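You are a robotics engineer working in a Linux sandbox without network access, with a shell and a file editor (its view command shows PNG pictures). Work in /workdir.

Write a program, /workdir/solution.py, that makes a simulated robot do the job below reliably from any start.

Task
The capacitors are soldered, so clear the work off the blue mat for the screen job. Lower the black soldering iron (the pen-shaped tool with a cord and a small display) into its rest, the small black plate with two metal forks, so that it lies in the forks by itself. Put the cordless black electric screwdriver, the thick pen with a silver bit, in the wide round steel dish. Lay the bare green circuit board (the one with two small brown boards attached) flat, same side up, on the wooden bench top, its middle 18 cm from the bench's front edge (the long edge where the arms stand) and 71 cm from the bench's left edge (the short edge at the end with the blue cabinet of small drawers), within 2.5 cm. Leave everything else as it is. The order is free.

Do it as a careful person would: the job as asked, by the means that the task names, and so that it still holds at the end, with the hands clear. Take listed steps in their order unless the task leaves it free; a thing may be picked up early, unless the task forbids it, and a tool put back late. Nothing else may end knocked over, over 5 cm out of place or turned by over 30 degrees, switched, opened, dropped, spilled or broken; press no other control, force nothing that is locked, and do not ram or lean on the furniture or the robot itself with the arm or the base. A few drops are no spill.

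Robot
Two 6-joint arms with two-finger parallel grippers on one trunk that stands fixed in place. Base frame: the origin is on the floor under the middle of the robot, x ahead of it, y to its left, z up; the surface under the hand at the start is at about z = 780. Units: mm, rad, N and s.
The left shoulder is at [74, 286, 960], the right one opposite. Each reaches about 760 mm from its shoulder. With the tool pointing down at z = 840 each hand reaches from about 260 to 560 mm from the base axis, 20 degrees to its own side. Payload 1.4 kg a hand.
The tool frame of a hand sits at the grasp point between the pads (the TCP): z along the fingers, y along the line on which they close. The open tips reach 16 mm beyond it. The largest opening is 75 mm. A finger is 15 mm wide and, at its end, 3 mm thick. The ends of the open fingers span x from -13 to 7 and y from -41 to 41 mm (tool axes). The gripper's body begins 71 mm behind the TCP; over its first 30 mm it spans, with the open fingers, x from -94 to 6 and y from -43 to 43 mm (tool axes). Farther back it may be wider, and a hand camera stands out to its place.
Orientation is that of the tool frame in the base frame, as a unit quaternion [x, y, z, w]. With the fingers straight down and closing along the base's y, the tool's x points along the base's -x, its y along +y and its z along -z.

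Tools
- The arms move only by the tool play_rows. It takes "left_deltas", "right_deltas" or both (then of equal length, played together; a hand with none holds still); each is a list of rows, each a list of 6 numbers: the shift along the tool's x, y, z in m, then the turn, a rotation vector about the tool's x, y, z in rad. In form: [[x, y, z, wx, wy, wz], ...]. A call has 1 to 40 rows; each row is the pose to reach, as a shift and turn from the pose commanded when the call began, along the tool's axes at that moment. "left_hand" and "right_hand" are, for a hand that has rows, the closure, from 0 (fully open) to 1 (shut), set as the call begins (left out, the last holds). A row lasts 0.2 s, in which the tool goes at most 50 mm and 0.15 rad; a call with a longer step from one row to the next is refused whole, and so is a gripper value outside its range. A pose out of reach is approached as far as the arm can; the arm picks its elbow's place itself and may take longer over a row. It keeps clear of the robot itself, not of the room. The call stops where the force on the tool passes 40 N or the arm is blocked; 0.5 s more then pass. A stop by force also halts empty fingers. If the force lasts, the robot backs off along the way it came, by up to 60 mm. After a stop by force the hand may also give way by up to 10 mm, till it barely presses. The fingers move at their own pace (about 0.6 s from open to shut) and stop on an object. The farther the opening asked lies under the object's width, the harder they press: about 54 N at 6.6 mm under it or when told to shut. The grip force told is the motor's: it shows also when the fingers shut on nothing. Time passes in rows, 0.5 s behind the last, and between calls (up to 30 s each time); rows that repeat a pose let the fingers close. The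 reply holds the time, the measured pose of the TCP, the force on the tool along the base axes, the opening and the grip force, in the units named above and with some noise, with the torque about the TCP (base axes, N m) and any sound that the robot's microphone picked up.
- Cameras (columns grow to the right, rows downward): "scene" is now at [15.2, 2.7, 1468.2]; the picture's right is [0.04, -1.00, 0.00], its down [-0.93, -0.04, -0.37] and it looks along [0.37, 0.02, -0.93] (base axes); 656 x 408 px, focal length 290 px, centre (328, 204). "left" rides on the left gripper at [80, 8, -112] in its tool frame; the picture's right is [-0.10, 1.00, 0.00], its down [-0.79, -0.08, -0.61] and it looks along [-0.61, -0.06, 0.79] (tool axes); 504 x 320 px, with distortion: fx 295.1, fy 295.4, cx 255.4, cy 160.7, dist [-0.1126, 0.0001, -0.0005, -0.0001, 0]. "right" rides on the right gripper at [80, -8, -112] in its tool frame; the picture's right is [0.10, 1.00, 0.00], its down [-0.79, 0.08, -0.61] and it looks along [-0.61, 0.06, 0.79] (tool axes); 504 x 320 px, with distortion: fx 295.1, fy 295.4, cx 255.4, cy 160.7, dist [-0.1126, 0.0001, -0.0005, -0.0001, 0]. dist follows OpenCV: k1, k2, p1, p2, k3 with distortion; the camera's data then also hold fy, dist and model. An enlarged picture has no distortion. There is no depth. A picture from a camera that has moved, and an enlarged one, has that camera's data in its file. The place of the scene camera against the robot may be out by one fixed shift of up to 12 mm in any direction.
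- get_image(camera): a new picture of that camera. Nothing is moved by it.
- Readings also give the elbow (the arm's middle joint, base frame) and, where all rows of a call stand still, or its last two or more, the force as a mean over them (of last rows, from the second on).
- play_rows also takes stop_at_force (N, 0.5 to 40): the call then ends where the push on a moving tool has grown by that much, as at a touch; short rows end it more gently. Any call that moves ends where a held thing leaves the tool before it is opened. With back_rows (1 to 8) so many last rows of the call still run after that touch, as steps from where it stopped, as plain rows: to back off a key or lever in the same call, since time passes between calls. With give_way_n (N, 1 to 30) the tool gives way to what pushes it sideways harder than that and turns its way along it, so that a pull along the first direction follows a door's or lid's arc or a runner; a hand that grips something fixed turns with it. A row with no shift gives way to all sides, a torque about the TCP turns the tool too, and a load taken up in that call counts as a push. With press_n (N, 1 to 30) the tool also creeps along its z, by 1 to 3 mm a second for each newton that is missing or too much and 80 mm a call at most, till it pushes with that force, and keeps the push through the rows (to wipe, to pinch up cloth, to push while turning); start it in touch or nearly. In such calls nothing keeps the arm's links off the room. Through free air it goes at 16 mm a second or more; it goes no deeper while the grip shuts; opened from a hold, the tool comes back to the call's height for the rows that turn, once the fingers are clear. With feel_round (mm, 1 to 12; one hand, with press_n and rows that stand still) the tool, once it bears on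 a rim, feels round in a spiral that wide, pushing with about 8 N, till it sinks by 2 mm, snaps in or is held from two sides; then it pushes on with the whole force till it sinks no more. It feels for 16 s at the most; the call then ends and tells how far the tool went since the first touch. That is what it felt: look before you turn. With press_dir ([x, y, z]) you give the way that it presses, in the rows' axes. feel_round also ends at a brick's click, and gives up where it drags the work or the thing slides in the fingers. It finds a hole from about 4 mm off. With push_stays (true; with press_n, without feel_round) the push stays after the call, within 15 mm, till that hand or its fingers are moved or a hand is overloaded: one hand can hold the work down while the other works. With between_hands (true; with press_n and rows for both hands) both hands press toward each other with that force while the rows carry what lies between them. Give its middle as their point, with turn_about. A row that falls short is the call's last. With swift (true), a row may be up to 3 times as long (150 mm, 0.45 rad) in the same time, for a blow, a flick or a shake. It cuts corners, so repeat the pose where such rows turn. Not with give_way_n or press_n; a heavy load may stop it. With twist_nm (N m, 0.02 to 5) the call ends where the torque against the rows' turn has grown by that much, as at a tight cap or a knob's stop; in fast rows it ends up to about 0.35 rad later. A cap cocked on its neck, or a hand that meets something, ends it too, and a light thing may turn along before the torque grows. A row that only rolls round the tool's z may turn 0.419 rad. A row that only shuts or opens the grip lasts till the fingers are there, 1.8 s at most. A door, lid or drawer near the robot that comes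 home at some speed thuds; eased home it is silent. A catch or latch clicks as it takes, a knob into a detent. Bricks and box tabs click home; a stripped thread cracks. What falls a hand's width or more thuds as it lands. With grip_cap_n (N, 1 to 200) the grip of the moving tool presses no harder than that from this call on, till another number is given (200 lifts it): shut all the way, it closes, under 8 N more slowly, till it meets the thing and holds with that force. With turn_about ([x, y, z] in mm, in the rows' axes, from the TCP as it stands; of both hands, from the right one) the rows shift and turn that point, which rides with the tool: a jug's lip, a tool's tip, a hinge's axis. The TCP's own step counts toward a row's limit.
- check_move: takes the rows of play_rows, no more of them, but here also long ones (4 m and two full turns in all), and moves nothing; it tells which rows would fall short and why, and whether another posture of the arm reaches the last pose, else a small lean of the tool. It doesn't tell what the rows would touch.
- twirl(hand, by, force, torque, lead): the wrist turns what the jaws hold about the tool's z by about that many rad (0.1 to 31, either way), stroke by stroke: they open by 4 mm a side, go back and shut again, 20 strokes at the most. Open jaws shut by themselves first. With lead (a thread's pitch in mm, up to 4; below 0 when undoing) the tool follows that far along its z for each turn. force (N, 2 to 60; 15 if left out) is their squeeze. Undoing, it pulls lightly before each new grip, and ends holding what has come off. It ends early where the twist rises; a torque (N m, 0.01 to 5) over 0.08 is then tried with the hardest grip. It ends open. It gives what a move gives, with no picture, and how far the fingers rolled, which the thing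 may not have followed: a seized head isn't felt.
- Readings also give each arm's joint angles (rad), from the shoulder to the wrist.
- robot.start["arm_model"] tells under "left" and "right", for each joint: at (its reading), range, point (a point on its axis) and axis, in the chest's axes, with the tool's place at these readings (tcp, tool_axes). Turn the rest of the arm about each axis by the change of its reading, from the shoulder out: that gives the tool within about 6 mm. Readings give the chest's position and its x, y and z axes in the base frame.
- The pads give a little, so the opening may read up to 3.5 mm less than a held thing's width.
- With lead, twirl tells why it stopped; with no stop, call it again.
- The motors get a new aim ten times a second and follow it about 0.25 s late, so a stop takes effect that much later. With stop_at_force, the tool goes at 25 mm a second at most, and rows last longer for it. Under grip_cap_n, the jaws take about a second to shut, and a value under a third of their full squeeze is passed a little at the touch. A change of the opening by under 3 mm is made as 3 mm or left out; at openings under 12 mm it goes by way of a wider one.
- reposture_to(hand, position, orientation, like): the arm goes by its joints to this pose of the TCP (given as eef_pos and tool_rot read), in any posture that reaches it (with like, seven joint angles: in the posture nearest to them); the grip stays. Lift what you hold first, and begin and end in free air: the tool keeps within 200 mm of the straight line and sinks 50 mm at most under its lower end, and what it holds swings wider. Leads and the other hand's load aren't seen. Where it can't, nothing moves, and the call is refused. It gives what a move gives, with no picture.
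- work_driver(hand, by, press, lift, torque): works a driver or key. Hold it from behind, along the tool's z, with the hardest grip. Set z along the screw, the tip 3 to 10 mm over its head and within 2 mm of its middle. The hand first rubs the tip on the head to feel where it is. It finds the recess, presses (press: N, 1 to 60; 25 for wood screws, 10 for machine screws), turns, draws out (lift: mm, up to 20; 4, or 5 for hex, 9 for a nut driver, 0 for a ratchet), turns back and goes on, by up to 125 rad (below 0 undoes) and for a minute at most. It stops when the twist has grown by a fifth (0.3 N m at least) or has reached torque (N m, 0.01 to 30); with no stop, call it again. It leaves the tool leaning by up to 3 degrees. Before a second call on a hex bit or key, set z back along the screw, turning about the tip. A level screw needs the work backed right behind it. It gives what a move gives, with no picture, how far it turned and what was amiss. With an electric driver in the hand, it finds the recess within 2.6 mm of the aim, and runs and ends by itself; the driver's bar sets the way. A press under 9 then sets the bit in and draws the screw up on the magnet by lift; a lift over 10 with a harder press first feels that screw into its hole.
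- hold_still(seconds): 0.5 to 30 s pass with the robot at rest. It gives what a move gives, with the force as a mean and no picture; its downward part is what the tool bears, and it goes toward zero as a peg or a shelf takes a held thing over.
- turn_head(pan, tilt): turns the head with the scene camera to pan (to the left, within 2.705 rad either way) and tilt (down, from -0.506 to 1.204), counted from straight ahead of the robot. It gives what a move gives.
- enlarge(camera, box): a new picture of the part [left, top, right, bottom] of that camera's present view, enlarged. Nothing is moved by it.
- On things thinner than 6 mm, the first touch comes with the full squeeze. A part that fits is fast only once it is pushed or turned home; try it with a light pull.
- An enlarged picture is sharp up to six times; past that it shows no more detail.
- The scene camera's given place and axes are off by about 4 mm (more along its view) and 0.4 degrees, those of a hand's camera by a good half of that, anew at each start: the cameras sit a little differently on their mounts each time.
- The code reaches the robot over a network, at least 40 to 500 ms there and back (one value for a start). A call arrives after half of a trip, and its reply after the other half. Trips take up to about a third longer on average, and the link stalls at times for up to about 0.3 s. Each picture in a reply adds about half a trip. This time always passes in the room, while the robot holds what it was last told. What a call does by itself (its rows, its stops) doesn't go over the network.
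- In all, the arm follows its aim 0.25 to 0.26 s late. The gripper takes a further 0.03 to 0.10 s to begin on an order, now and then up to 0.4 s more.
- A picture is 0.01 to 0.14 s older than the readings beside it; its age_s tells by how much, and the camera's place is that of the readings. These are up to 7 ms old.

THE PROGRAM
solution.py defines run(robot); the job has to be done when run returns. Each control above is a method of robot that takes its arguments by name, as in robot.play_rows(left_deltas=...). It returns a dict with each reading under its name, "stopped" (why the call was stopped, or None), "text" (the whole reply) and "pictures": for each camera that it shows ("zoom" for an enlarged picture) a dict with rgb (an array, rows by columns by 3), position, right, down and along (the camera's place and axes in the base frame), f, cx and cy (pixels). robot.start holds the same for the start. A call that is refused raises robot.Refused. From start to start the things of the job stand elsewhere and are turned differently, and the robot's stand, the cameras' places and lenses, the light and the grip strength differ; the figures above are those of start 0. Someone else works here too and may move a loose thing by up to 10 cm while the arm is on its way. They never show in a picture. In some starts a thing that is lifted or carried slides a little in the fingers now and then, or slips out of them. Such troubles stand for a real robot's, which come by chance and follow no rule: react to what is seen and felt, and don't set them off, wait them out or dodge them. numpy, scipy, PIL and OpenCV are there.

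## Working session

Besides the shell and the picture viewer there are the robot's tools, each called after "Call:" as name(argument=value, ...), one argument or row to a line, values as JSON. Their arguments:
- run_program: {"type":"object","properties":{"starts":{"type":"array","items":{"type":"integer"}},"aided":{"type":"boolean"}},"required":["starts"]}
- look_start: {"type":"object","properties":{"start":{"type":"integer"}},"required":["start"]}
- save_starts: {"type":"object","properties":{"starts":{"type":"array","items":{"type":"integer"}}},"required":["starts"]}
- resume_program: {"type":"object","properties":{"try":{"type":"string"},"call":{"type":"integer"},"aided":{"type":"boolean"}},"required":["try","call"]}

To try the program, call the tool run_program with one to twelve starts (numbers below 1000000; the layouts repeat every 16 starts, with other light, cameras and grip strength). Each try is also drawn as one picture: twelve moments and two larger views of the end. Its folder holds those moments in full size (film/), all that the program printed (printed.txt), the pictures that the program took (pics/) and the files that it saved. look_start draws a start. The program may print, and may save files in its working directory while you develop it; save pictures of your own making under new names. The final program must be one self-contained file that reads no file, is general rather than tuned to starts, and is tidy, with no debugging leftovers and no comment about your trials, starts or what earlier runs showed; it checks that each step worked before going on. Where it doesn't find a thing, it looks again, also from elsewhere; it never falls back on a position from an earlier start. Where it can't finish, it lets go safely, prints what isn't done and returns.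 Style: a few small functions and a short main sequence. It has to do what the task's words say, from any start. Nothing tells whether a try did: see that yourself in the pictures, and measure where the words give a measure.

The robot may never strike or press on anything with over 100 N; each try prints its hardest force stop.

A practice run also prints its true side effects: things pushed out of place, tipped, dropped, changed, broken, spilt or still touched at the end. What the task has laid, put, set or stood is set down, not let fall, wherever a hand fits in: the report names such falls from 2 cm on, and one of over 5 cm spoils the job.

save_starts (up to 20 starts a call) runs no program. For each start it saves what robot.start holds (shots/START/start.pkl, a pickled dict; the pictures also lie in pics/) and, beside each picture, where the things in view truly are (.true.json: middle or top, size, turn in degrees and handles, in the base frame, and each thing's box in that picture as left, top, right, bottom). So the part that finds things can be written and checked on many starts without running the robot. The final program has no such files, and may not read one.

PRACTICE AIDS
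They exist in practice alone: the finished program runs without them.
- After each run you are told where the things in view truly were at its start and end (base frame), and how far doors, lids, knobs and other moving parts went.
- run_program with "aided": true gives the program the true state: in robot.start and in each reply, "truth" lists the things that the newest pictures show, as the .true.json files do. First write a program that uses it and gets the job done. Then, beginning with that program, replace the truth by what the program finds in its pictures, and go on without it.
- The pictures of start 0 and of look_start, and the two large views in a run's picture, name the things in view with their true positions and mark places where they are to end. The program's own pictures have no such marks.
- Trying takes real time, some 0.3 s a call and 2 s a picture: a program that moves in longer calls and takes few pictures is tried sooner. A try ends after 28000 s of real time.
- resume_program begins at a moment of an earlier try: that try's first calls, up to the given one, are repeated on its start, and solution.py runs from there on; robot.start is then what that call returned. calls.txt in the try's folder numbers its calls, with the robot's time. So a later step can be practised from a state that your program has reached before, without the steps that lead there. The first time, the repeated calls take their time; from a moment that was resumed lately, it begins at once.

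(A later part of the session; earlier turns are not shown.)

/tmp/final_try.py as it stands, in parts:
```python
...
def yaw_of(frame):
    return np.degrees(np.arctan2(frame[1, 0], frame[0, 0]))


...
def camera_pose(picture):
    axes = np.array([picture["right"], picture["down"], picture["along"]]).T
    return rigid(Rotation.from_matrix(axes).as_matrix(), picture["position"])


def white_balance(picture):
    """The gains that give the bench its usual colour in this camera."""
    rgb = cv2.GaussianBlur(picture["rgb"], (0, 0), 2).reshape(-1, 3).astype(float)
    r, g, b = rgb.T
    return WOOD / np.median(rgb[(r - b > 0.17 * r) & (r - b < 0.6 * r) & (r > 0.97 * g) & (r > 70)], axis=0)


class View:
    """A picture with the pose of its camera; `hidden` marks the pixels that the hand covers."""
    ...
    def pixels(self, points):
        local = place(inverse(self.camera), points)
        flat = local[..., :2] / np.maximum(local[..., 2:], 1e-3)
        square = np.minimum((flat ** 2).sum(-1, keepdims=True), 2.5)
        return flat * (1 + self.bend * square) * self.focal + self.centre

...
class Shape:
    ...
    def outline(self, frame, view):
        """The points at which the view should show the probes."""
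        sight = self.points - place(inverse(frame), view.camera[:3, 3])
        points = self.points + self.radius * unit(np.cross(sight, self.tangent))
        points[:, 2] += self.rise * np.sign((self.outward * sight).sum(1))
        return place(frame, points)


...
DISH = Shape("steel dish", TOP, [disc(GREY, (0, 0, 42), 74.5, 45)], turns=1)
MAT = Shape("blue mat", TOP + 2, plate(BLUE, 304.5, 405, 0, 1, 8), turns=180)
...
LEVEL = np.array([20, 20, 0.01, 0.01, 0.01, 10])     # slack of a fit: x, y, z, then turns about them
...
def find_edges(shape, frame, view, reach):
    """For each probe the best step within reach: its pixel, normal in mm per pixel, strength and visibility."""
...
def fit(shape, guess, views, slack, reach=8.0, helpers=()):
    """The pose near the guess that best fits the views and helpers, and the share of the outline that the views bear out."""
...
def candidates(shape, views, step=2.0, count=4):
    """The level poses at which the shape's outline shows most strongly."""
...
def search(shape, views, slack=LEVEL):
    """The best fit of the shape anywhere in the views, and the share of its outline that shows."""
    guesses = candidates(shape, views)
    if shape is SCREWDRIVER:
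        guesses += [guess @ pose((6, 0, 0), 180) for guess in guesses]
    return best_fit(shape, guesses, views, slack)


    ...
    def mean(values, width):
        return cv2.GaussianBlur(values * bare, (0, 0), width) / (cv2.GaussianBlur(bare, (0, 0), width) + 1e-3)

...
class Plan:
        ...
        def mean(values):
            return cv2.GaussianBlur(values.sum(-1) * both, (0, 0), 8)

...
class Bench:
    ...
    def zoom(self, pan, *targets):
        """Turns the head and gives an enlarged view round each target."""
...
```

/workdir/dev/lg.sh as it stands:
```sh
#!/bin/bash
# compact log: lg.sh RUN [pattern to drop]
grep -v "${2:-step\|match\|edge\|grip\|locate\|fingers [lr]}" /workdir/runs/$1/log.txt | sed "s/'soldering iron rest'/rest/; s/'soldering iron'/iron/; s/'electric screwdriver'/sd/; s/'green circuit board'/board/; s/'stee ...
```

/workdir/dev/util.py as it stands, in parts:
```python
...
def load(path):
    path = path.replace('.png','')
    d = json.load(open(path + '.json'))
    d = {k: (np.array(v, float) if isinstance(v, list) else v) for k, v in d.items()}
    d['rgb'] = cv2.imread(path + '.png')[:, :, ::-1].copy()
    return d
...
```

```bash
cd /workdir && grep -v -E "step|match|check|edge|grip " runs/014_start7/log.txt | cut -c1-330 | head -130
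```

```text
  3   TRUTH {'soldering iron': ([519.0, 0.0, 797.0], -89.0, 10), 'electric screwdriver': ([552.0, -24.0, 790.0], -135.0, 0), 'steel parts dish': ([261.0, -20.0, 801.0], 85.0, 0), 'green circuit board': ([560.0, 137.0, 789.0], -55.0, 0), 'soldering iron rest': ([410.0, -120.0, 802.0], -90.0, 0), 'wire nippers': ([582.0, -55.0, 78
  3 fingers right [-1.5 -0.  -2. ] 0.99
  6 fingers left [-4.7  1.2  2.1] 1.00
 12 mat [639.2 128.1 776. ] [ 2.2 -1.2] 0.41
 12   locate right [ 2.6 11.3  9.7  0.5 -1.1  0.2]
 12   locate left [ 5.1 18.4  9.2  1.1  2.   2.1]
 12 find circuit board [570.3 151.5 787. ] -54.65 0.91
 15 spot [363.  265.9] [ 185.8 -400.   182.5  398. ] [478.  976.9 758.  977. ]
 15 find steel dish [ 537.6 -406.9  780. ] -3.53 0.40
 15 find iron's rest [ 419.4 -111.3  780. ] 90.14 0.97
 17 choose left 0.36 0 16 0 [363.  265.9 785. ] -54.65
 21   locate left [ 5.2 -6.6 -3.9 -0.6  0.7 -0.2]
 21 refit [570.  151.4 787. ] -55.38 0.00 0.86
 23 choose left 0.36 0 13 0 [363.  265.9 785. ] -55.38
 27   locate left [ 1.5 -1.6 -2.5  0.2  0.3 -0.1]
 27 refit [570.6 151.1 787. ] -55.10 0.00 0.95
 37 down 1.66
 43 !! TEXT left joints allow a turn about the tool's z of: [2.967, -1.222] | stopped in row 7 (left hand): the held thing left the tool; the commanded pose is now the measured one
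 49   TRUTH {'green circuit board': ([481.0, 180.0, 790.0], -52.0, 5)}
 51 TROUBLE the move was stopped (stopped in row 7 (left hand): the held thing left the tool; the commanded pose is now the measured one)
 57 DONE []
 57 find circuit board [489.7 195.5 787. ] -52.13 0.65
 57 find steel dish [ 538.  -406.8  780. ] 4.53 0.41
 57 find iron's rest [ 419.5 -111.4  780. ] 90.18 0.95
 59 choose left 0.36 0 10 0 [363.  265.9 785. ] -52.13
 63   locate left [-3.   1.9  2.8  0.3 -0.4  0.3]
 63 refit [490.  194.7 787. ] -51.49 0.00 0.57
 71 TROUBLE it is not where it was seen
 77 DONE []
 77 find circuit board [489.6 195.5 787. ] -52.07 0.65
 77 find steel dish [266.4 -10.7 780. ] 2.07 0.41
 77 find iron's rest [ 419.5 -111.4  780. ] 90.18 0.95
 79 choose left 0.36 0 10 0 [363.  265.9 785. ] -52.07
 83   locate left [ 0.   0.2  0.3  0.1 -0.2  0. ]
 83 refit [489.6 194.8 787. ] -51.22 0.00 0.67
 85 choose left 0.36 0 10 0 [363.  265.9 785. ] -51.22
 89   locate left [-0.3 -0.3 -0.7 -0.3  0.4 -0.3]
 89 refit [488.9 195.2 787. ] -50.67 0.00 0.67
 96 down 3.46
 97   TRUTH {'green circuit board': ([482.0, 180.0, 790.0], -52.0, 3)}
103   TRUTH {'green circuit board': ([358.0, 251.0, 818.0], -52.0, 5)}
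103   locate left [-1.5  2.5  2.  -0.1 -0.4 -0.2]
103 in hand [-0.  -0.1  0.5  1.6 -0.  -0. ] 0.91
110 put down: height 3.71
111   TRUTH {'green circuit board': ([358.0, 251.0, 787.0], -52.0, 1)}
117   TRUTH {'green circuit board': ([355.0, 254.0, 787.0], -51.0, 0)}
125 find circuit board [360.3 270.4 787. ] -53.05 0.80
125 DONE ['circuit board']
125 find iron's rest [ 419.5 -111.4  780. ] 90.19 0.95
125 find soldering iron [536.4  12.8 789. ] -83.14 0.95
125 find steel dish [266.3 -10.6 780. ] 15.06 0.41
127 choose right 0.36 180 22 -8 [419.4 -85.4 812. ] -89.81
131   locate right [ 9.4 -9.6 -5.4  0.2  0.3 -0.2]
131 refit [529.3  11.5 798.4] -88.94 7.90 0.98
133 choose right 0.36 180 40 0 [419.4 -85.4 812. ] -89.81
137   locate right [-2.8 -2.8 -3.6  1.4  0.3 -1.5]
137 refit [528.9  11.4 798.4] -89.70 7.90 0.89
144 down -2.37
151   TRUTH {'soldering iron': ([405.0, -99.0, 849.0], -89.0, 3)}
151   locate right [-4.6 -7.5  1.9 -1.  -0.4  1.9]
151 holder [-0.4  0.4  0.   0.  -0.  -1.2] 0.34
164   TRUTH {'soldering iron': ([527.0, 6.0, 797.0], -91.0, 10)}
166 TROUBLE the iron's rest has been moved
172 find circuit board [360.3 270.4 787. ] -53.02 0.81
172 DONE ['circuit board']
172 find iron's rest [ 419.5 -111.4  780. ] 90.18 0.95
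172 find soldering iron [544.3  19.1 789. ] -85.65 0.93
172 find steel dish [ 537.8 -406.8  780. ] 2.40 0.35
174 choose right 0.36 180 13 -16 [419.4 -85.4 812. ] -89.82
178   locate right [ 3.1  6.7  3.  -0.2  0.1 -0.2]
178 refit [537.5  17.7 798. ] -90.93 7.29 0.80
180 choose right 0.36 180 43 0 [419.4 -85.4 812. ] -89.82
184   locate right [ 0.6 -2.7 -3.7  1.2  0.7 -1.9]
184 refit [537.5  17.7 798. ] -92.19 7.28 0.83
189 down -1.68
196   TRUTH {'soldering iron': ([408.0, -98.0, 847.0], -89.0, 2)}
196   locate right [-2.2 -6.1 -0.2 -0.8 -0.6  1.9]
196 holder [ 0.  -0.2  0.   0.  -0.  -0.2] 0.36
209   TRUTH {'soldering iron': ([524.0, 9.0, 796.0], -93.0, 10)}
211 TROUBLE the iron's rest has been moved
217 find circuit board [360.4 270.4 787. ] -53.01 0.81
217 DONE ['circuit board']
217 find iron's rest [ 419.5 -111.4  780. ] 90.19 0.95
217 find soldering iron [540.2  21.5 789. ] -87.44 0.86
217 find steel dish [ 538.1 -406.7  780. ] -0.56 0.33
219 choose right 0.36 180 28 -8 [419.4 -85.4 812. ] -89.81
223   locate right [ 1.1  4.6  2.4  0.1  0.1 -0.4]
223 refit [533.6  20.4 797.7] -92.84 7.19 0.94
225 choose right 0.36 180 40 0 [419.4 -85.4 812. ] -89.81
229   locate right [-0.  -1.3 -1.6  0.8  0.2 -1.3]
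229 refit [533.6  20.4 797.7] -93.89 7.19 0.89
234 down 0.97
241   TRUTH {'soldering iron': ([409.0, -95.0, 846.0], -90.0, 2)}
241   locate right [-1.5 -2.5 -1.  -0.8 -0.5  1.6]
241 holder [-0.1 -0.3  0.   0.   0.  -0.2] 0.30
254   TRUTH {'soldering iron': ([522.0, 7.0, 796.0], -95.0, 10)}
256 TROUBLE the iron's rest has been moved
262 find circuit board [360.3 270.3 787. ] -53.04 0.81
262 DONE ['circuit board']
262 find iron's rest [ 419.4 -111.4  780. ] 90.19 0.95
262 find soldering iron [538.9  19.2 789. ] -89.73 0.86
262 find steel dish [ 537.8 -407.   780. ] 2.62 0.35
264 choose right 0.36 180 25 -8 [419.4 -85.4 812. ] -89.81
268   locate right [ 1.3  2.4  2.6 -0.3  0.4 -0.1]
268 refit [532.6  18.1 797.3] -95.12 7.20 0.96
270 choose right 0.36 180 40 0 [419.4 -85.4 812. ] -89.81
274   locate right [ 0.4 -2.2 -2.1  1.   0.2 -1.3]
274 refit [532.4  18.1 797.3] -95.97 7.20 0.86
278 down -1.99
285   TRUTH {'soldering iron': ([409.0, -94.0, 848.0], -89.0, 2)}
285   locate right [-1.3 -0.8 -0.7 -0.8 -0.6  1.5]
285 holder [-0.1 -0.4  0.   0.   0.  -0.1] 0.35
299   TRUTH {'soldering iron': ([529.0, 8.0, 796.0], -96.0, 11), 'electric screwdriver': ([552.0, -25.0, 790.0], -135.0, 0)}
301 TROUBLE the iron's rest has been moved
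307 find circuit board [360.3 270.4 787. ] -52.98 0.85
307 DONE ['circuit board']
307 find iron's rest [ 419.5 -111.4  780. ] 90.20 0.95
307 find soldering iron [545.8  20.2 789. ] -91.04 0.85
307 find steel dish [266.4 -10.6 780. ] 0.92 0.40
309 choose right 0.36 180 28 -8 [419.4 -85.4 812. ] -89.80
313   locate right [ 1.   0.9  2.   0.   0.4 -0.3]
313 refit [539.1  19.2 797.6] -96.46 7.14 0.94
315 choose right 0.36 180 40 0 [419.4 -85.4 812. ] -89.80
319   locate right [ 0.7 -1.3 -1.5  0.6  0.2 -1. ]
319 refit [539.2  19.2 797.6] -97.13 7.13 0.89
323 down 0.67
330   TRUTH {'soldering iron': ([409.0, -93.0, 846.0], -88.0, 3)}
330   locate right [-1.  -0.4 -1.  -0.6 -0.6  1.2]
330 holder [-0.1 -0.5  0.   0.   0.   0.3] 0.31
343   TRUTH {'soldering iron': ([526.0, 4.0, 796.0], -98.0, 11)}
```

```bash
cd /workdir && ls runs/014_start7 | head -80; ls runs/014_start7/pics | head -40; tail -30 runs/014_start7/log.txt | cut -c1-200; cat dev/sheet.py
```

```text
calls.txt
film
film.png
log.txt
pics
printed.txt
raw.txt
show_00_c021.jpg
show_01_c027.jpg
show_02_c038.jpg
show_03_c049.jpg
show_04_c063.jpg
show_05_c069.jpg
show_06_c083.jpg
show_07_c089.jpg
show_08_c097.jpg
show_09_c103.jpg
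show_10_c111.jpg
show_11_c117.jpg
show_12_c131.jpg
show_13_c137.jpg
show_14_c145.jpg
show_15_c151.jpg
show_16_c164.jpg
show_17_c178.jpg
show_18_c184.jpg
show_19_c190.jpg
show_20_c196.jpg
show_21_c209.jpg
show_22_c223.jpg
show_23_c229.jpg
show_24_c235.jpg
show_25_c241.jpg
show_26_c254.jpg
show_27_c268.jpg
show_28_c274.jpg
show_29_c279.jpg
show_30_c285.jpg
show_31_c299.jpg
show_32_c313.jpg
show_33_c319.jpg
show_34_c324.jpg
show_35_c330.jpg
show_36_c343.jpg
show_37_c357.jpg
show_38_c363.jpg
show_39_c370.jpg
show_40_c376.jpg
show_41_c376.jpg
show_42_c385.jpg
show_43_c391.jpg
show_44_c425.jpg
show_45_c433.jpg
show_46_c441.jpg
show_47_c447.jpg
show_48_c447.jpg
show_49_c455.jpg
show_50_c461.jpg
solution.py
view_00_c021.npz
view_01_c027.npz
view_02_c038.npz
view_03_c049.npz
view_04_c063.npz
view_05_c069.npz
view_06_c083.npz
view_07_c089.npz
view_08_c097.npz
view_09_c103.npz
view_10_c111.npz
view_11_c117.npz
view_12_c131.npz
view_13_c137.npz
view_14_c145.npz
view_15_c151.npz
view_16_c164.npz
view_17_c178.npz
view_18_c184.npz
view_19_c190.npz
view_20_c196.npz
000_left.json
000_left.png
000_right.json
000_right.png
000_scene.json
000_scene.png
004_right.json
004_right.png
008_left.json
008_left.png
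010_scene.json
010_scene.png
011_zoom.json
011_zoom.png
012_zoom.json
012_zoom.png
013_zoom.json
013_zoom.png
014_zoom.json
014_zoom.png
017_scene.json
017_scene.png
018_zoom.json
018_zoom.png
026_left.json
026_left.png
033_left.json
033_left.png
047_left.json
047_left.png
061_left.json
061_left.png
066_scene.json
066_scene.png
067_zoom.json
067_zoom.png
068_zoom.json
068_zoom.png
069_zoom.json
069_zoom.png
589 DONE ['circuit board', 'soldering iron']
589 find steel dish [ 537.9 -407.   780. ] 1.14 0.35
590     step [ 350. -320. 1000.] miss [ 2.1  0.1 -5.1  0.2  0.6 -0.1] gap 75.00 
591     step [ 430. -120.  980.] miss [-0.9 -2.1 -9.3 -0.5  1.3 -0.3] gap 75.00 
592   grip 75.00 -> 75.00
593    match 0.67 False
593   locate right [ 2.5 -0.3  0.4  0.1 -0.1  0. ]
593 find steel dish [585.1 360.6 780. ] 0.04 0.29
594     step [ 350. -320. 1000.] miss [ 0.9  0.3  1.7 -0.2 -0.5 -0.2] gap 75.00 
595     step [ 150. -500. 1000.] miss [ 0.7  1.6  1.4 -1.2 -0.1 -0.3] gap 75.00 
596     step [ 350.  320. 1000.] miss [ 1.6  0.3 -1.4 -0.3 -0.1 -0.2] gap 75.00 
597     step [430. 120. 980.] miss [-1.7  1.1 -1.2 -0.2  0.3  0.4] gap 75.00 
598   grip 75.00 -> 75.00
599    match 0.52 False
599   locate left [-0.  -0.5  0.2  0.   0.   0. ]
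599 find steel dish [653.4 -28.6 780. ] 0.92 0.29
600     step [ 350.  320. 1000.] miss [-2.  -0.2  1.1 -0.5 -0.7 -0. ] gap 75.00 
601     step [ 150.  500. 1000.] miss [-0.5  0.3  1.1  0.5 -0.1 -0. ] gap 75.00 
602     step [ 350. -320. 1000.] miss [ 1.5  1.1 -4.9  0.3  0.6 -0.3] gap 75.00 
603     step [ 300. -120.  980.] miss [ 1.1  0.  -1.9 -0.3  0.1 -0.1] gap 75.00 
604   grip 75.00 -> 75.00
605    match 0.67 False
605   locate right [-2.3 -0.3 -0.8 -0.1  0.   0. ]
605 find steel dish [267.6 -10.8 780. ] 15.72 0.61
606     step [ 350. -320. 1000.] miss [ 1.2  0.8 -5.1  0.   0.5 -0.3] gap 75.00 
607     step [ 150. -500. 1000.] miss [ 0.1  0.9  2.2 -1.5 -0.  -0.2] gap 75.00 
607 find screwdriver [847.3 207.  789.5] -166.08 0.46
607 TROUBLE no hand reaches it
607 screwdriver placed? [286.5  18.3 818.7] -119.65 -15.03 0.82
607 real time 2275.05 cpu 191.67
import sys,cv2,numpy as np,glob,os
def sheet(fs,out,cols=3,scale=1.0):
    ims=[]
    for f in fs:
        im=cv2.imread(f); im=cv2.resize(im,(int(504*scale),int(320*scale)),interpolation=cv2.INTER_CUBIC if im.shape[1]<504*scale else cv2.INTER_AREA)
        cv2.putText(im,f.split('/')[-3][:3]+':'+os.path.basename(f)[:-4] if f.count('/')>1 else f,(3,12),0,0.45,(0,255,255),1); ims.append(im)
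    while len(ims)%cols: ims.append(np.zeros_like(ims[0]))
    cv2.imwrite(out,np.vstack([np.hstack(ims[i:i+cols]) for i in range(0,len(ims),cols)]))
if __name__=='__main__':
    sheet(sys.argv[4:],sys.argv[1],int(sys.argv[2]),float(sys.argv[3]))
```

View /workdir/runs/014_start7/film.png

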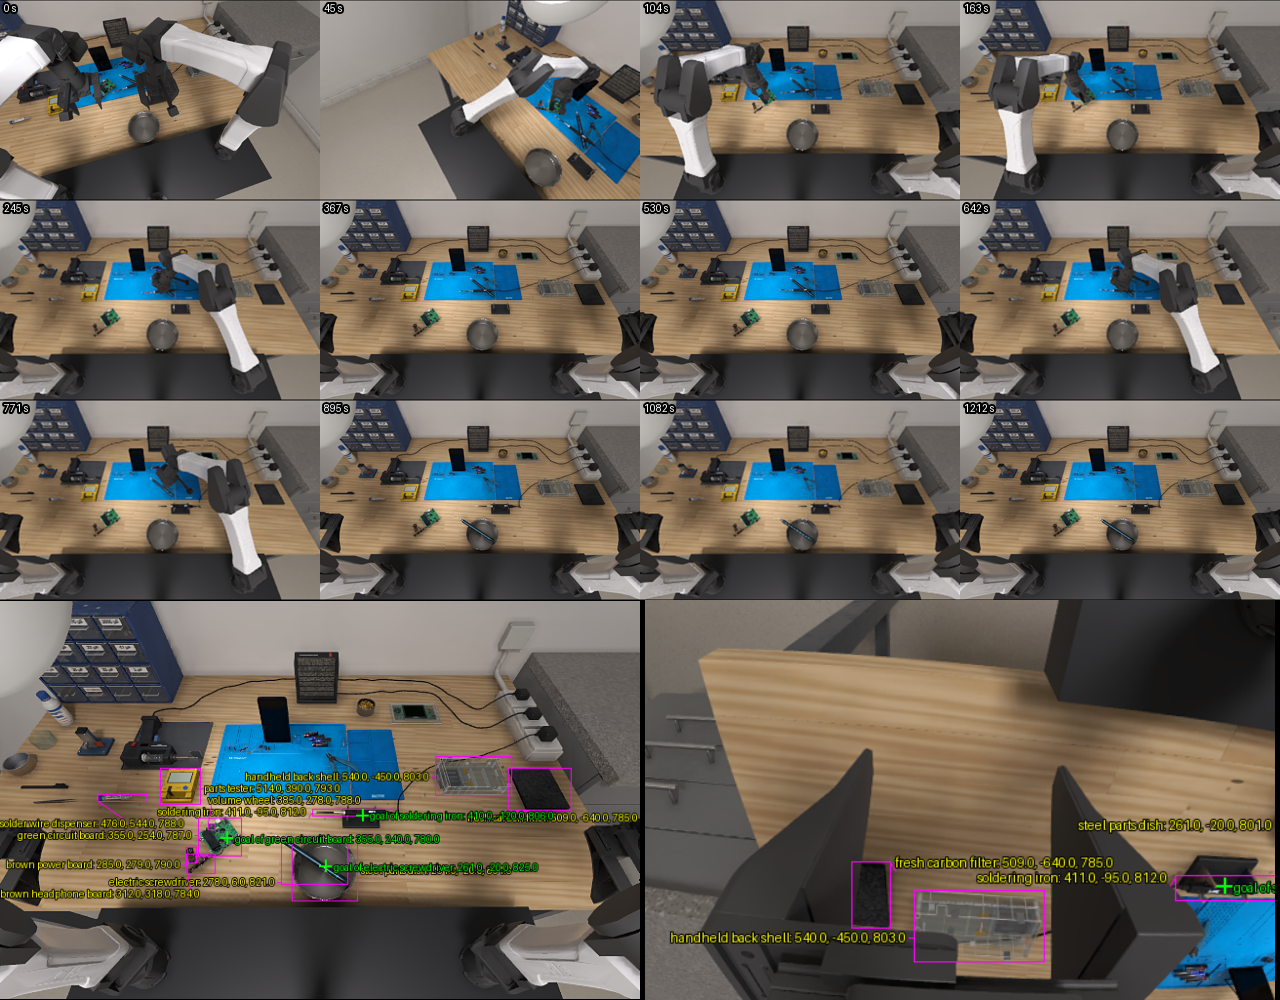

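```bash
cd /workdir && python3 dev/sheet.py v/a.png 2 1.5 runs/014_start7/pics/01[1-4]_zoom.png runs/014_start7/show_15_c151.jpg runs/014_start7/show_46_c441.jpg; python3 -c "
import cv2,numpy as np,glob
for d in sorted(glob.glob('runs/01[34]_start*')):
    im=cv2.imread(d+'/pics/000_scene.png')[:,:,::-1]
    rgb = cv2.GaussianBlur(im, (0, 0), 2).reshape(-1, 3).astype(float)
    r, g, b = rgb.T
    m=(r - b > 0.17 * r) & (r - b < 0.6 * r) & (r > 0.97 * g) & (r > 70)
    print(d, np.median(rgb[m],axis=0), m.mean().round(2))
"; ls dev; ls shots | head -50
```

```text
runs/013_start10 [147. 127. 100.] 0.21
runs/013_start13 [136. 114.  87.] 0.21
runs/013_start2 [122. 104.  85.] 0.14
runs/013_start4 [149. 132. 106.] 0.15
runs/013_start5 [137. 111.  82.] 0.24
runs/013_start8 [159. 137. 109.] 0.14
runs/014_start11 [139. 121.  95.] 0.19
runs/014_start12 [140. 114.  91.] 0.24
runs/014_start14 [171. 143. 111.] 0.19
runs/014_start15 [157. 135. 106.] 0.2
runs/014_start16 [148. 126.  98.] 0.16
runs/014_start17 [138. 121.  97.] 0.27
runs/014_start22 [153. 124.  96.] 0.25
runs/014_start3 [141. 123.  92.] 0.22
runs/014_start7 [156. 132.  98.] 0.21
runs/014_start9 [148. 125.  96.] 0.16
base.py
build.sh
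camerr.py
e1.py
e2.py
exp1.py
exp2.py
final.py
fing.py
fric.py
fric2.py
fric3.py
fric4.py
fric5.py
hook.py
kin.py
lg.sh
off.py
raw.py
reg.py
sheet.py
sum.py
t1.py
t10.py
t11.py
t12.py
t13.py
t14.py
t2.py
t3.py
t4.py
t5.py
t6.py
t7.py
t8.py
t9.py
util.py
0
1
10
11
12
13
14
15
2
3
4
5
6
7
8
9
```

View /workdir/v/a.png

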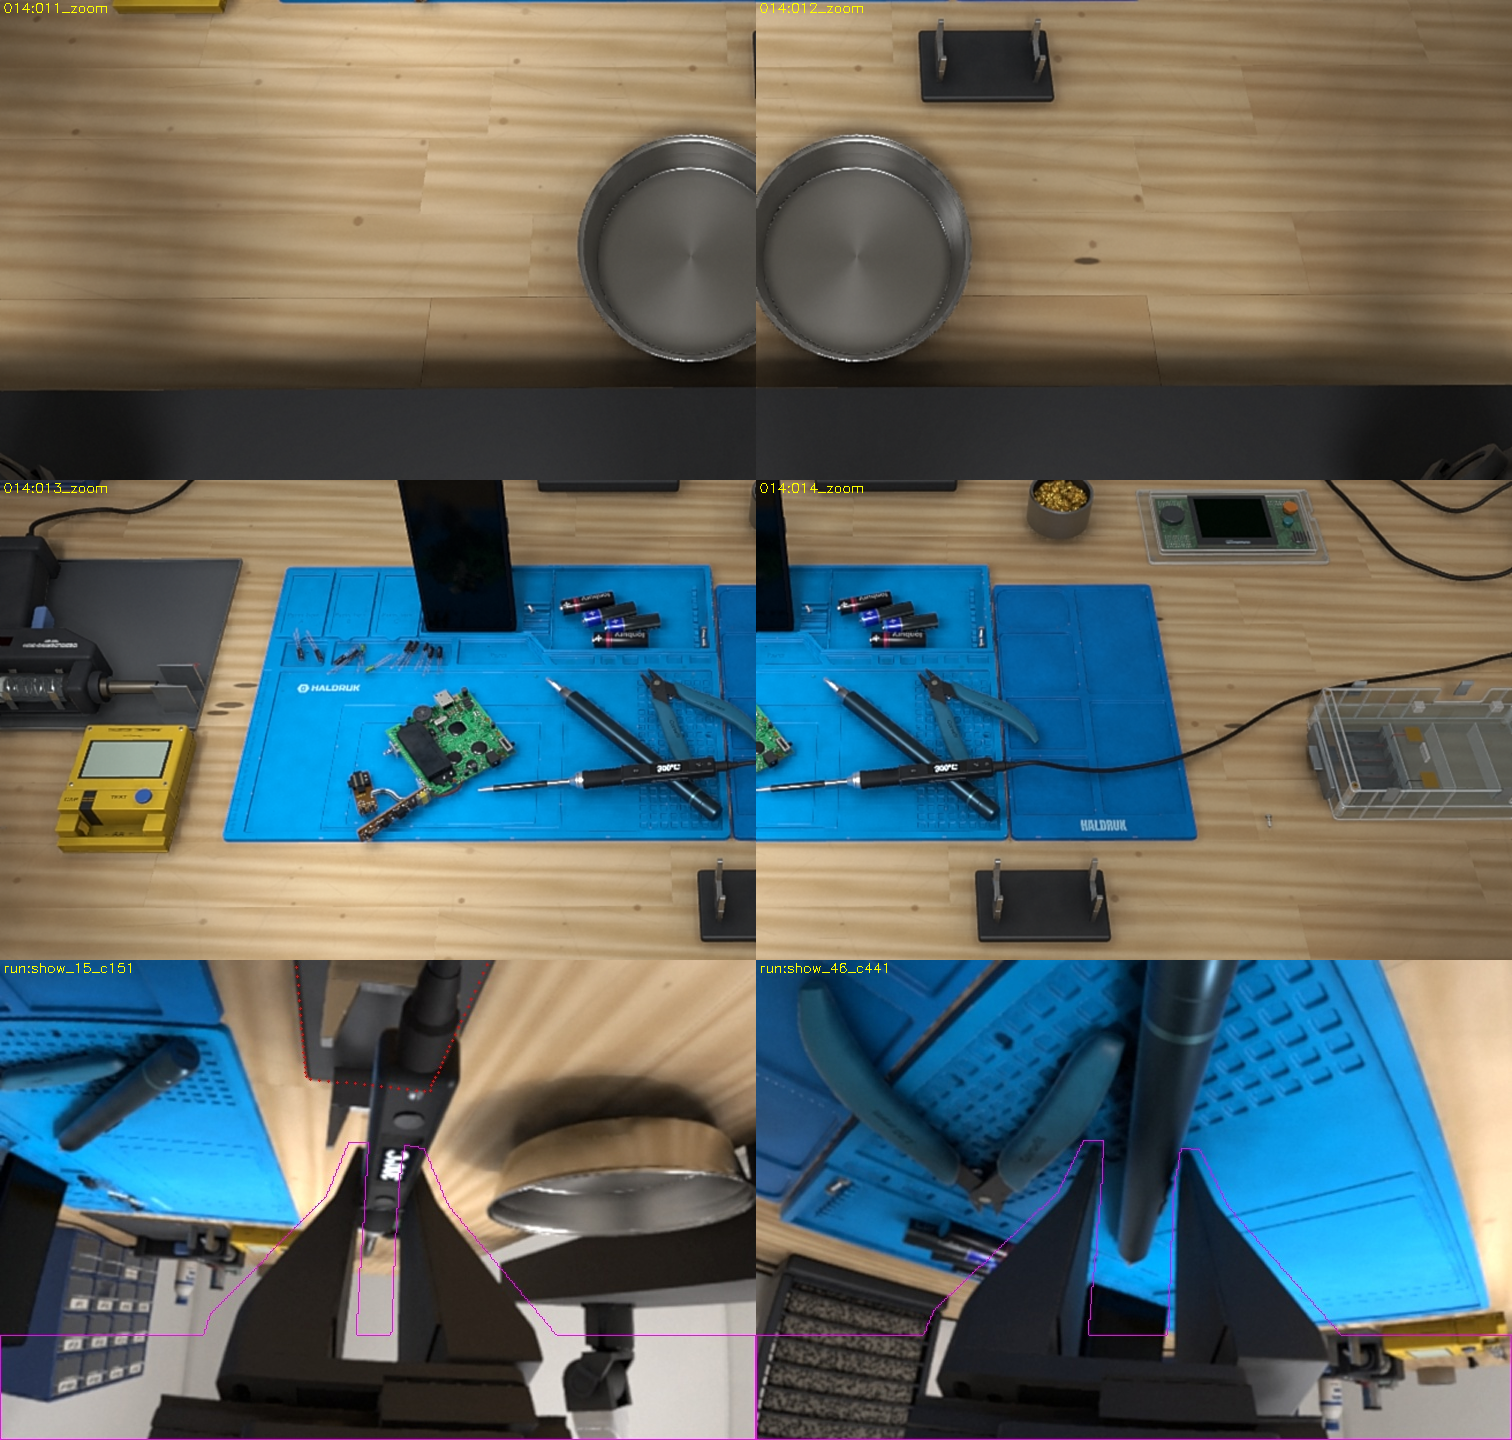

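```bash
cd /workdir && cat dev/t11.py; cat dev/util.py | head -40; cat runs/014_start7/pics/011_zoom.json; cat runs/014_start7/pics/010_scene.json
```

```text
exec(open('/workdir/dev/off.py').read())
run_=sys.argv[1]
g=white_balance(load(run_+'/pics/000_scene'))
V=[View(p,g,camera_pose(p)) for p in map(load,sorted(glob.glob(run_+'/pics/*zoom.png'))[-4:])]
print(V[0].rgb.shape,V[0].focal)
pl,k=from_above(V,grid((150,520),(-300,320),0.5,TOP+20))
im=pl[::-1,::-1,::-1].clip(0,255)
cv2.imwrite('v/a.png',(255*(im/255)**0.7).astype(np.uint8))
import numpy as np, cv2, json, glob
def load(path):
    path = path.replace('.png','')
    d = json.load(open(path + '.json'))
    d = {k: (np.array(v, float) if isinstance(v, list) else v) for k, v in d.items()}
    d['rgb'] = cv2.imread(path + '.png')[:, :, ::-1].copy()
    return d
def proj(c, P):
    q = (np.asarray(P, float) - c['position']) @ np.array([c['right'], c['down'], c['along']]).T
    x, y = q[..., 0] / q[..., 2], q[..., 1] / q[..., 2]
    if 'dist' in c:
        k1, k2, p1, p2, _ = c['dist']; r2 = x*x + y*y; g = 1 + k1*r2 + k2*r2*r2
        x, y = x*g + 2*p1*x*y + p2*(r2+2*x*x), y*g + p1*(r2+2*y*y) + 2*p2*x*y
    return np.stack([c['f'] * x + c['cx'], c.get('fy', c['f']) * y + c['cy']], -1)
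def ray(c, uv):
    uv = np.asarray(uv, float)
    x, y = (uv[..., 0] - c['cx']) / c['f'], (uv[..., 1] - c['cy']) / c.get('fy', c['f'])
    if 'dist' in c:
        x0, y0 = x, y
        for _ in range(20):
            r2 = x*x+y*y; g = 1 + c['dist'][0]*r2 + c['dist'][1]*r2*r2
            x, y = x0/g, y0/g
    return np.stack([x, y, np.ones_like(x)], -1) @ np.array([c['right'], c['down'], c['along']])
def hit(c, uv, z):
    d = ray(c, uv)
    return c['position'] + d * ((z - c['position'][2]) / d[..., 2])[..., None]
def ortho(c, centre, yaw, w, h, z, res=0.25, grid=10):
    a = np.radians(yaw); ex = np.array([np.cos(a), np.sin(a)]); ey = np.array([-np.sin(a), np.cos(a)])
    u, v = np.meshgrid(np.arange(-w/2, w/2, res), -np.arange(-h/2, h/2, res))
    P = np.zeros(u.shape + (3,)); P[..., :2] = np.array(centre[:2]) + u[..., None]*ex + v[..., None]*ey; P[..., 2] = z
    m = proj(c, P).astype(np.float32)
    im = cv2.remap(c['rgb'], m[..., 0], m[..., 1], cv2.INTER_CUBIC)[:, :, ::-1].copy()
    if grid:
        for t in range(-int(w/2)//grid*grid, int(w/2)+1, grid):
            x = int((t + w/2)/res); cv2.line(im, (x, 0), (x, 8), (0, 0, 255)); cv2.putText(im, str(t), (x-8, 20), 0, 0.33, (0, 255, 255))
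            for s in range(-int(h/2)//grid*grid, int(h/2)+1, grid):
                cv2.circle(im, (x, int((h/2 - s)/res)), 1, (0, 0, 255), -1)
        for s in range(-int(h/2)//grid*grid, int(h/2)+1, grid):
            y = int((h/2 - s)/res); cv2.putText(im, str(s), (2, y+4), 0, 0.33, (0, 255, 255))
    return im
{"position": [30.8, -0.0, 1481.6], "right": [-0.0008, -1.0, 0.0], "down": [-0.8415, 0.0007, -0.5403], "along": [0.5403, -0.0004, -0.8415], "f": 885.1, "cx": 587.1, "cy": 0.3, "age_s": 0.024}{"position": [30.8, -0.0, 1481.6], "right": [-0.0008, -1.0, 0.0], "down": [-0.8415, 0.0007, -0.5403], "along": [0.5403, -0.0004, -0.8415], "f": 295.5, "cx": 328.0, "cy": 204.0, "age_s": 0.049}
```

```bash
cd /workdir && cat dev/off.py; cat > dev/t15.py <<'EOF'
exec(open('/workdir/dev/off.py').read())
import itertools
def views(run_):
    g=white_balance(load(run_+'/pics/000_scene'))
    return [View(p,g,camera_pose(p)) for p in map(load,sorted(glob.glob(run_+'/pics/*zoom.png'))[:4])]
def draw(V,shape,frame,name):
    ims=[]
    for view in V:
        im=cv2.resize(view.rgb.clip(0,255).astype(np.uint8)[:,:,::-1],None,fx=1.2,fy=1.2)
        pix,nrm,drop,seen=find_edges(shape,frame,view,2.5)
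        P=view.pixels(shape.outline(frame,view))
        miss=((P-pix)*nrm).sum(1)
        for p,d,m,s in zip((P+.5)*1.2-.5,drop,miss,seen):
            if s: cv2.circle(im,(int(round(p[0])),int(round(p[1]))),2,(0,255,0) if d>.18 and abs(m)<1.6 else (0,0,255) if d>.18 else (255,0,255),-1)
        ims.append(im)
    cv2.imwrite(name,np.vstack([np.hstack(ims[2:]),np.hstack(ims[:2])]))
if __name__=='__main__':
    V=views(sys.argv[1])
    for g in candidates(MAT,V):
        f,s=fit(MAT,g,V,np.array([20, 20, 20, 2, 2, 5])); print(g[:3,3],yaw_of(g),'->',f[:3,3],np.degrees(f[2,:2]),s)
    f,s=search(MAT,V,np.array([20, 20, 20, 2, 2, 5]))
    draw(V,MAT,f,'v/a.png')
    for g in candidates(DISH,V):
        f,s=fit(DISH,g,V,LEVEL); print(g[:3,3],yaw_of(g),'->',f[:3,3],np.degrees(f[2,:2]),s)
        if f[0,3]<400: draw(V,DISH,f,'v/b.png')
EOF
python3 dev/t15.py runs/014_start7
```

```text
import sys,json,glob,time,pickle; sys.path.insert(0,'/workdir/dev')
from util import load
LOG=SHOW=lambda *a:None
for f in sorted(glob.glob('/workdir/src/*.py')): exec(open(f).read())
np.set_printoptions(precision=2,suppress=True,linewidth=200)
STARTS=[0,1,2,3,4,5,6,7,8,9,13,15]
def truth(i): return {t['name']:t for t in json.load(open(f'/workdir/runs/005_start{i}/truth.json'))}
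def draw(view,items,k=2,crop=None):
    im=cv2.resize(view.rgb.clip(0,255).astype(np.uint8)[:,:,::-1],None,fx=k,fy=k,interpolation=cv2.INTER_CUBIC)
    hid=cv2.resize(view.hidden,None,fx=k,fy=k,interpolation=cv2.INTER_NEAREST)
    cv2.drawContours(im,cv2.findContours(hid,cv2.RETR_LIST,cv2.CHAIN_APPROX_SIMPLE)[0],-1,(255,0,255),1)
    for shape,frame in items:
        for p in (view.pixels(shape.outline(frame,view))+0.5)*k-0.5:
            if abs(p).max()<1e4: cv2.circle(im,(int(round(p[0])),int(round(p[1]))),1,(0,0,255),-1)
    return im
def tiles(i,sl=slice(0,4)):
    g=white_balance(load(f'/workdir/runs/005_start{i}/pics/000_scene'))
    return [View(p,g,camera_pose(p)) for p in map(load,sorted(glob.glob(f'/workdir/runs/005_start{i}/pics/*zoom.png'))[sl])]
def calibrated(i):
    "scene views (4 tiles + 3 zooms) shifted into the true frame by the mat"
    import os
    V=tiles(i,slice(0,7)); T=truth(i); o=np.array(T['green circuit board']['centre'])-[560,37,789]
    fn=f'/workdir/v/cam{i}.npy'
    if not os.path.exists(fn):
        m,s=search(MAT,V[:4],np.array([20,20,20,.01,.01,5]),count=1)
        y=(yaw_of(m)+90)%180-90
        np.save(fn,pose([622+o[0],4+o[1],MAT.height])@inverse(pose(m[:3,3],y))@V[0].camera)
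    for v in V: v.camera=np.load(fn)@inverse(tiles0[i])@v.camera
    return V,T,o
class _T0(dict):
    def __missing__(s,i):
        s[i]=tiles(i,slice(0,1))[0].camera; return s[i]
tiles0=_T0()
def hands(i,side):
    fs=sorted(glob.glob(f'/workdir/runs/005_start{i}/pics/*_{side}.png')); g=white_balance(load(fs[1]))
    return [View(p,g,camera_pose(p)) for p in map(load,fs)]
[632. 124. 782.] 0.0 -> [639.24 128.14 776.  ] [ 2.21 -1.22] 0.41078947368421054
[632. -40. 782.] 0.0 -> [633.59 -40.43 783.96] [1.51 0.63] 0.3494736842105263
[682. 174. 782.] 89.99999999999999 -> [687.76 178.05 772.17] [0.15 0.12] 0.22671052631578947
[684. -90. 782.] 89.99999999999999 -> [683.23 -90.37 782.27] [ 0.03 -0.25] 0.2175
[266. -10. 780.] 0.0 -> [266.4  -10.49 780.  ] [ 0. -0.] 0.2962962962962963
[ 536. -406.  780.] 0.0 -> [ 537.61 -406.89  780.  ] [0. 0.] 0.4
[686. 424. 780.] 0.0 -> [685.54 424.66 780.  ] [ 0. -0.] 0.25925925925925924
[586. 424. 780.] 0.0 -> [586.76 424.28 780.  ] [0. 0.] 0.16296296296296298
```

View /workdir/v/a.png

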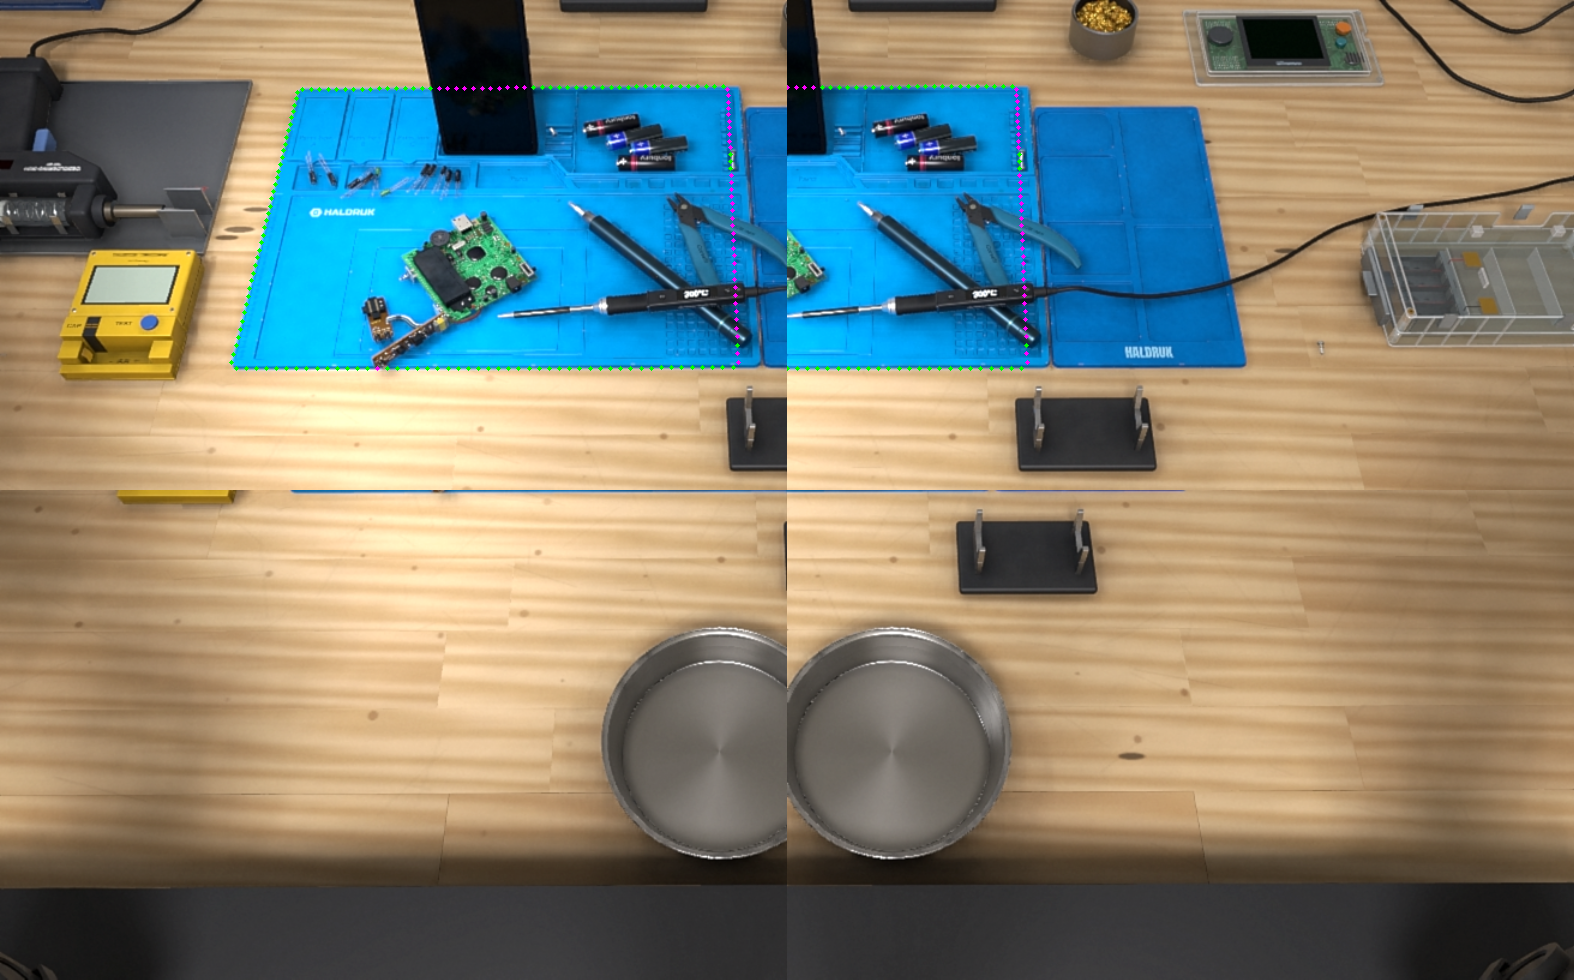

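```bash
cd /workdir && dev/lg.sh 014_start9 "match\|edge\|locate\|fingers [lr]\|check" | awk '$1>=108' | grep -v "step.*gap \(75\|2[6-9]\)" | cut -c1-190 | head -90
```

```text
109 find circuit board [357.1 202.6 787. ] -54.98 0.96
109 find iron's rest [ 405.7 -160.2 780. ] 90.17 0.79
109 iron placed? [-10.3 1.3 -32. 61.7 4.5 -32. ] 0.56
109 DONE ['circuit board', iron]
109 find screwdriver [547.2 -64. 789.5] -134.59 0.92
111 choose right 0.36 180 16 0 [298.9 46.8 821.2] -134.59
114 grip 28 -> 28.10
115 refit [547.7 -64.7 788.8] -134.86 -0.33 0.58
117 choose right 0.36 180 16 0 [299. 46.7 821.2] -134.86
121 refit [547.6 -64.5 788.8] -135.04 -0.32 0.68
132 down 1.64
135 grip 0 -> 15.20
136 !! TEXT right joints allow a turn about the tool's z of: [2.443, -1.745] | stopped in row 5 (right hand): the held thing left the tool
136 step [535.8 -73.6 819.9] miss [-2.2 -0.5 0.7 -0.1 0.1 -0.1] gap 0.00 stopped in row 5 (right hand): the held thing left the tool
137 step [533.6 -74.1 820.6] miss [-0.5 0. 0.3 -0. 0.1 0. ] gap 0.00 
138 grip 28 -> 28.10
142 TRUTH {sd: ([545, -75, 790], -136, 1)}
144 TROUBLE the move was stopped (stopped in row 5 (right hand): the held thing left the tool)
150 find circuit board [357.1 202.6 787. ] -54.98 0.96
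150 find iron's rest [ 405.7 -160.2 780. ] 90.19 0.79
150 iron placed? [-10.3 1.3 -32. 61.6 4.5 -32. ] 0.52
150 DONE ['circuit board', iron]
150 find screwdriver [541.3 -63.7 789.5] -135.43 0.77
152 choose right 0.36 180 13 0 [299.2 46.5 821.2] -135.43
155 grip 28 -> 28.10
156 refit [542.5 -63.7 788.1] -135.72 0.58 0.61
158 choose right 0.36 180 16 0 [299.3 46.4 821.2] -135.72
162 refit [542.5 -63.7 788.1] -135.78 0.58 0.68
172 down 3.27
175 grip 0 -> 14.80
176 step [529. -71.4 820.6] miss [-1.5 -0.3 -3.5 -0.2 0.4 0.1] gap 14.80 
177 !! TEXT right joints allow a turn about the tool's z of: [2.269, -1.745] | stopped in row 6 (right hand): the held thing left the tool
177 step [518.8 -70.2 861.6] miss [-0.1 1.1 2.1 0.2 -0.4 -0.1] gap 0.00 stopped in row 6 (right hand): the held thing left the tool
178 step [518.8 -69.1 863.7] miss [-0.2 -0.2 1.2 -0.1 0.1 -0. ] gap 0.00 
179 grip 28 -> 28.10
183 TRUTH {sd: ([515, -57, 791], -136, 119)}
185 TROUBLE the move was stopped (stopped in row 6 (right hand): the held thing left the tool)
191 find circuit board [357.1 202.6 787. ] -55.00 0.96
191 find iron's rest [ 405.7 -160.3 780. ] 90.12 0.79
191 iron placed? [-10.3 1.4 -32. 61.6 4.4 -32. ] 0.54
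191 DONE ['circuit board', iron]
191 find screwdriver [512.9 -46.4 789.5] -135.41 0.88
193 choose right 0.36 180 10 0 [299.2 46.6 821.2] -135.41
196 grip 28 -> 28.10
197 refit [511.4 -47.2 792.3] -136.23 2.73 0.58
199 choose right 0.36 180 13 0 [299.5 46.2 821.2] -136.23
203 refit [511.6 -47.3 792.3] -136.05 2.73 0.56
208 down 0.21
211 grip 0 -> 14.80
212 !! TEXT right joints allow a turn about the tool's z of: [2.269, -1.745] | stopped in row 5 (right hand): the held thing left the tool
212 step [499.5 -54.6 822.6] miss [ 0.9 -1.1 1.2 -0.1 -0.4 -0.1] gap 0.00 stopped in row 5 (right hand): the held thing left the tool
213 step [500.4 -55.7 823.8] miss [ 0.7 -0.6 1.1 0. -0.1 -0.2] gap 0.00 
214 grip 28 -> 28.10
218 TRUTH {sd: ([511, -61, 791], -136, 120)}
220 TROUBLE the move was stopped (stopped in row 5 (right hand): the held thing left the tool)
226 find circuit board [357.1 202.6 787. ] -54.97 0.96
226 find iron's rest [ 405.8 -160.2 780. ] 90.13 0.79
226 iron placed? [-10.4 1.4 -32. 61.5 4.5 -32. ] 0.55
226 DONE ['circuit board', iron]
226 find screwdriver [508.8 -49.5 789.5] -135.61 0.92
228 choose right 0.36 180 10 0 [299.3 46.5 821.2] -135.61
231 grip 28 -> 28.10
232 refit [508. -49.6 790.2] -136.56 1.78 0.55
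234 choose right 0.36 180 10 0 [299.6 46.1 821.2] -136.56
238 refit [508. -49.6 790.2] -136.41 1.78 0.60
247 down 0.16
250 grip 0 -> 14.80
251 step [496.3 -57.7 819.3] miss [-3. -2.1 -4.7 -0.4 0.7 0.2] gap 14.80 
252 step [485.8 -56.7 861.6] miss [-1.7 -1.1 -2.9 -0.2 0.6 -0.4] gap 14.80 
253 step [291. 38. 861.3] miss [-2.1 -1.2 -0.5 -0.3 0. 0.1] gap 14.80 
254 TRUTH {sd: ([300, 33, 848], -137, 120)}
254 holder [ 0.1 0.4 0. -0. 0. 4.2] 0.95
254 in hand [-0.2 0. 0.5 -0. 0.2 -0. ] 0.71
255 step [289.3 36.3 849.6] miss [-1.7 -2.7 -0.7 -0.4 0.4 -0.4] gap 14.80 
256 step [287.8 34. 843.9] miss [-1.4 -2.2 -2.1 -0.2 0.3 0.1] gap 14.80 
257 step [288.2 34.6 837.2] miss [-0.3 -2. -0.9 -0.3 0.2 -0. ] gap 14.80 
258 step [288.5 35. 831.5] miss [-0.9 -0.3 -0.2 0.1 -0. 0.1] gap 14.80 
259 step [288.7 35.5 826.3] miss [ 0.5 -1.1 2.6 0.1 -0.1 -0.1] gap 14.80 
260 step [288.9 35.6 824. ] miss [-0.2 0.4 2.1 0.2 -0.1 0.1] gap 14.80 
261 step [289. 35.9 821.1] miss [ 0.5 -0.5 5. 0.2 -0.1 -0.1] gap 14.80 
262 step [289. 35.9 821.2] miss [-0.1 0.2 4.8 0.2 -0.1 0.1] gap 14.80 
262 put down: height -1.63
263 TRUTH {sd: ([301, 34, 820], -136, 119)}
264 step [288.6 35.4 825.5] miss [ 1.6 0.1 1.5 0.2 -0.2 -0.1] gap 14.80 
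265 grip 28 -> 28.10
269 TRUTH {sd: ([301, 34, 821], -136, 119)}
277 find circuit board [357.1 202.6 787. ] -54.98 0.96
277 find iron's rest [ 405.3 -160.5 780. ] 90.37 0.79
277 iron placed? [-10.4 1.5 -32. 61.6 4.6 -32. ] 0.56
277 screwdriver placed? [298.3 43.4 817.1] -135.57 -14.82 0.79
```

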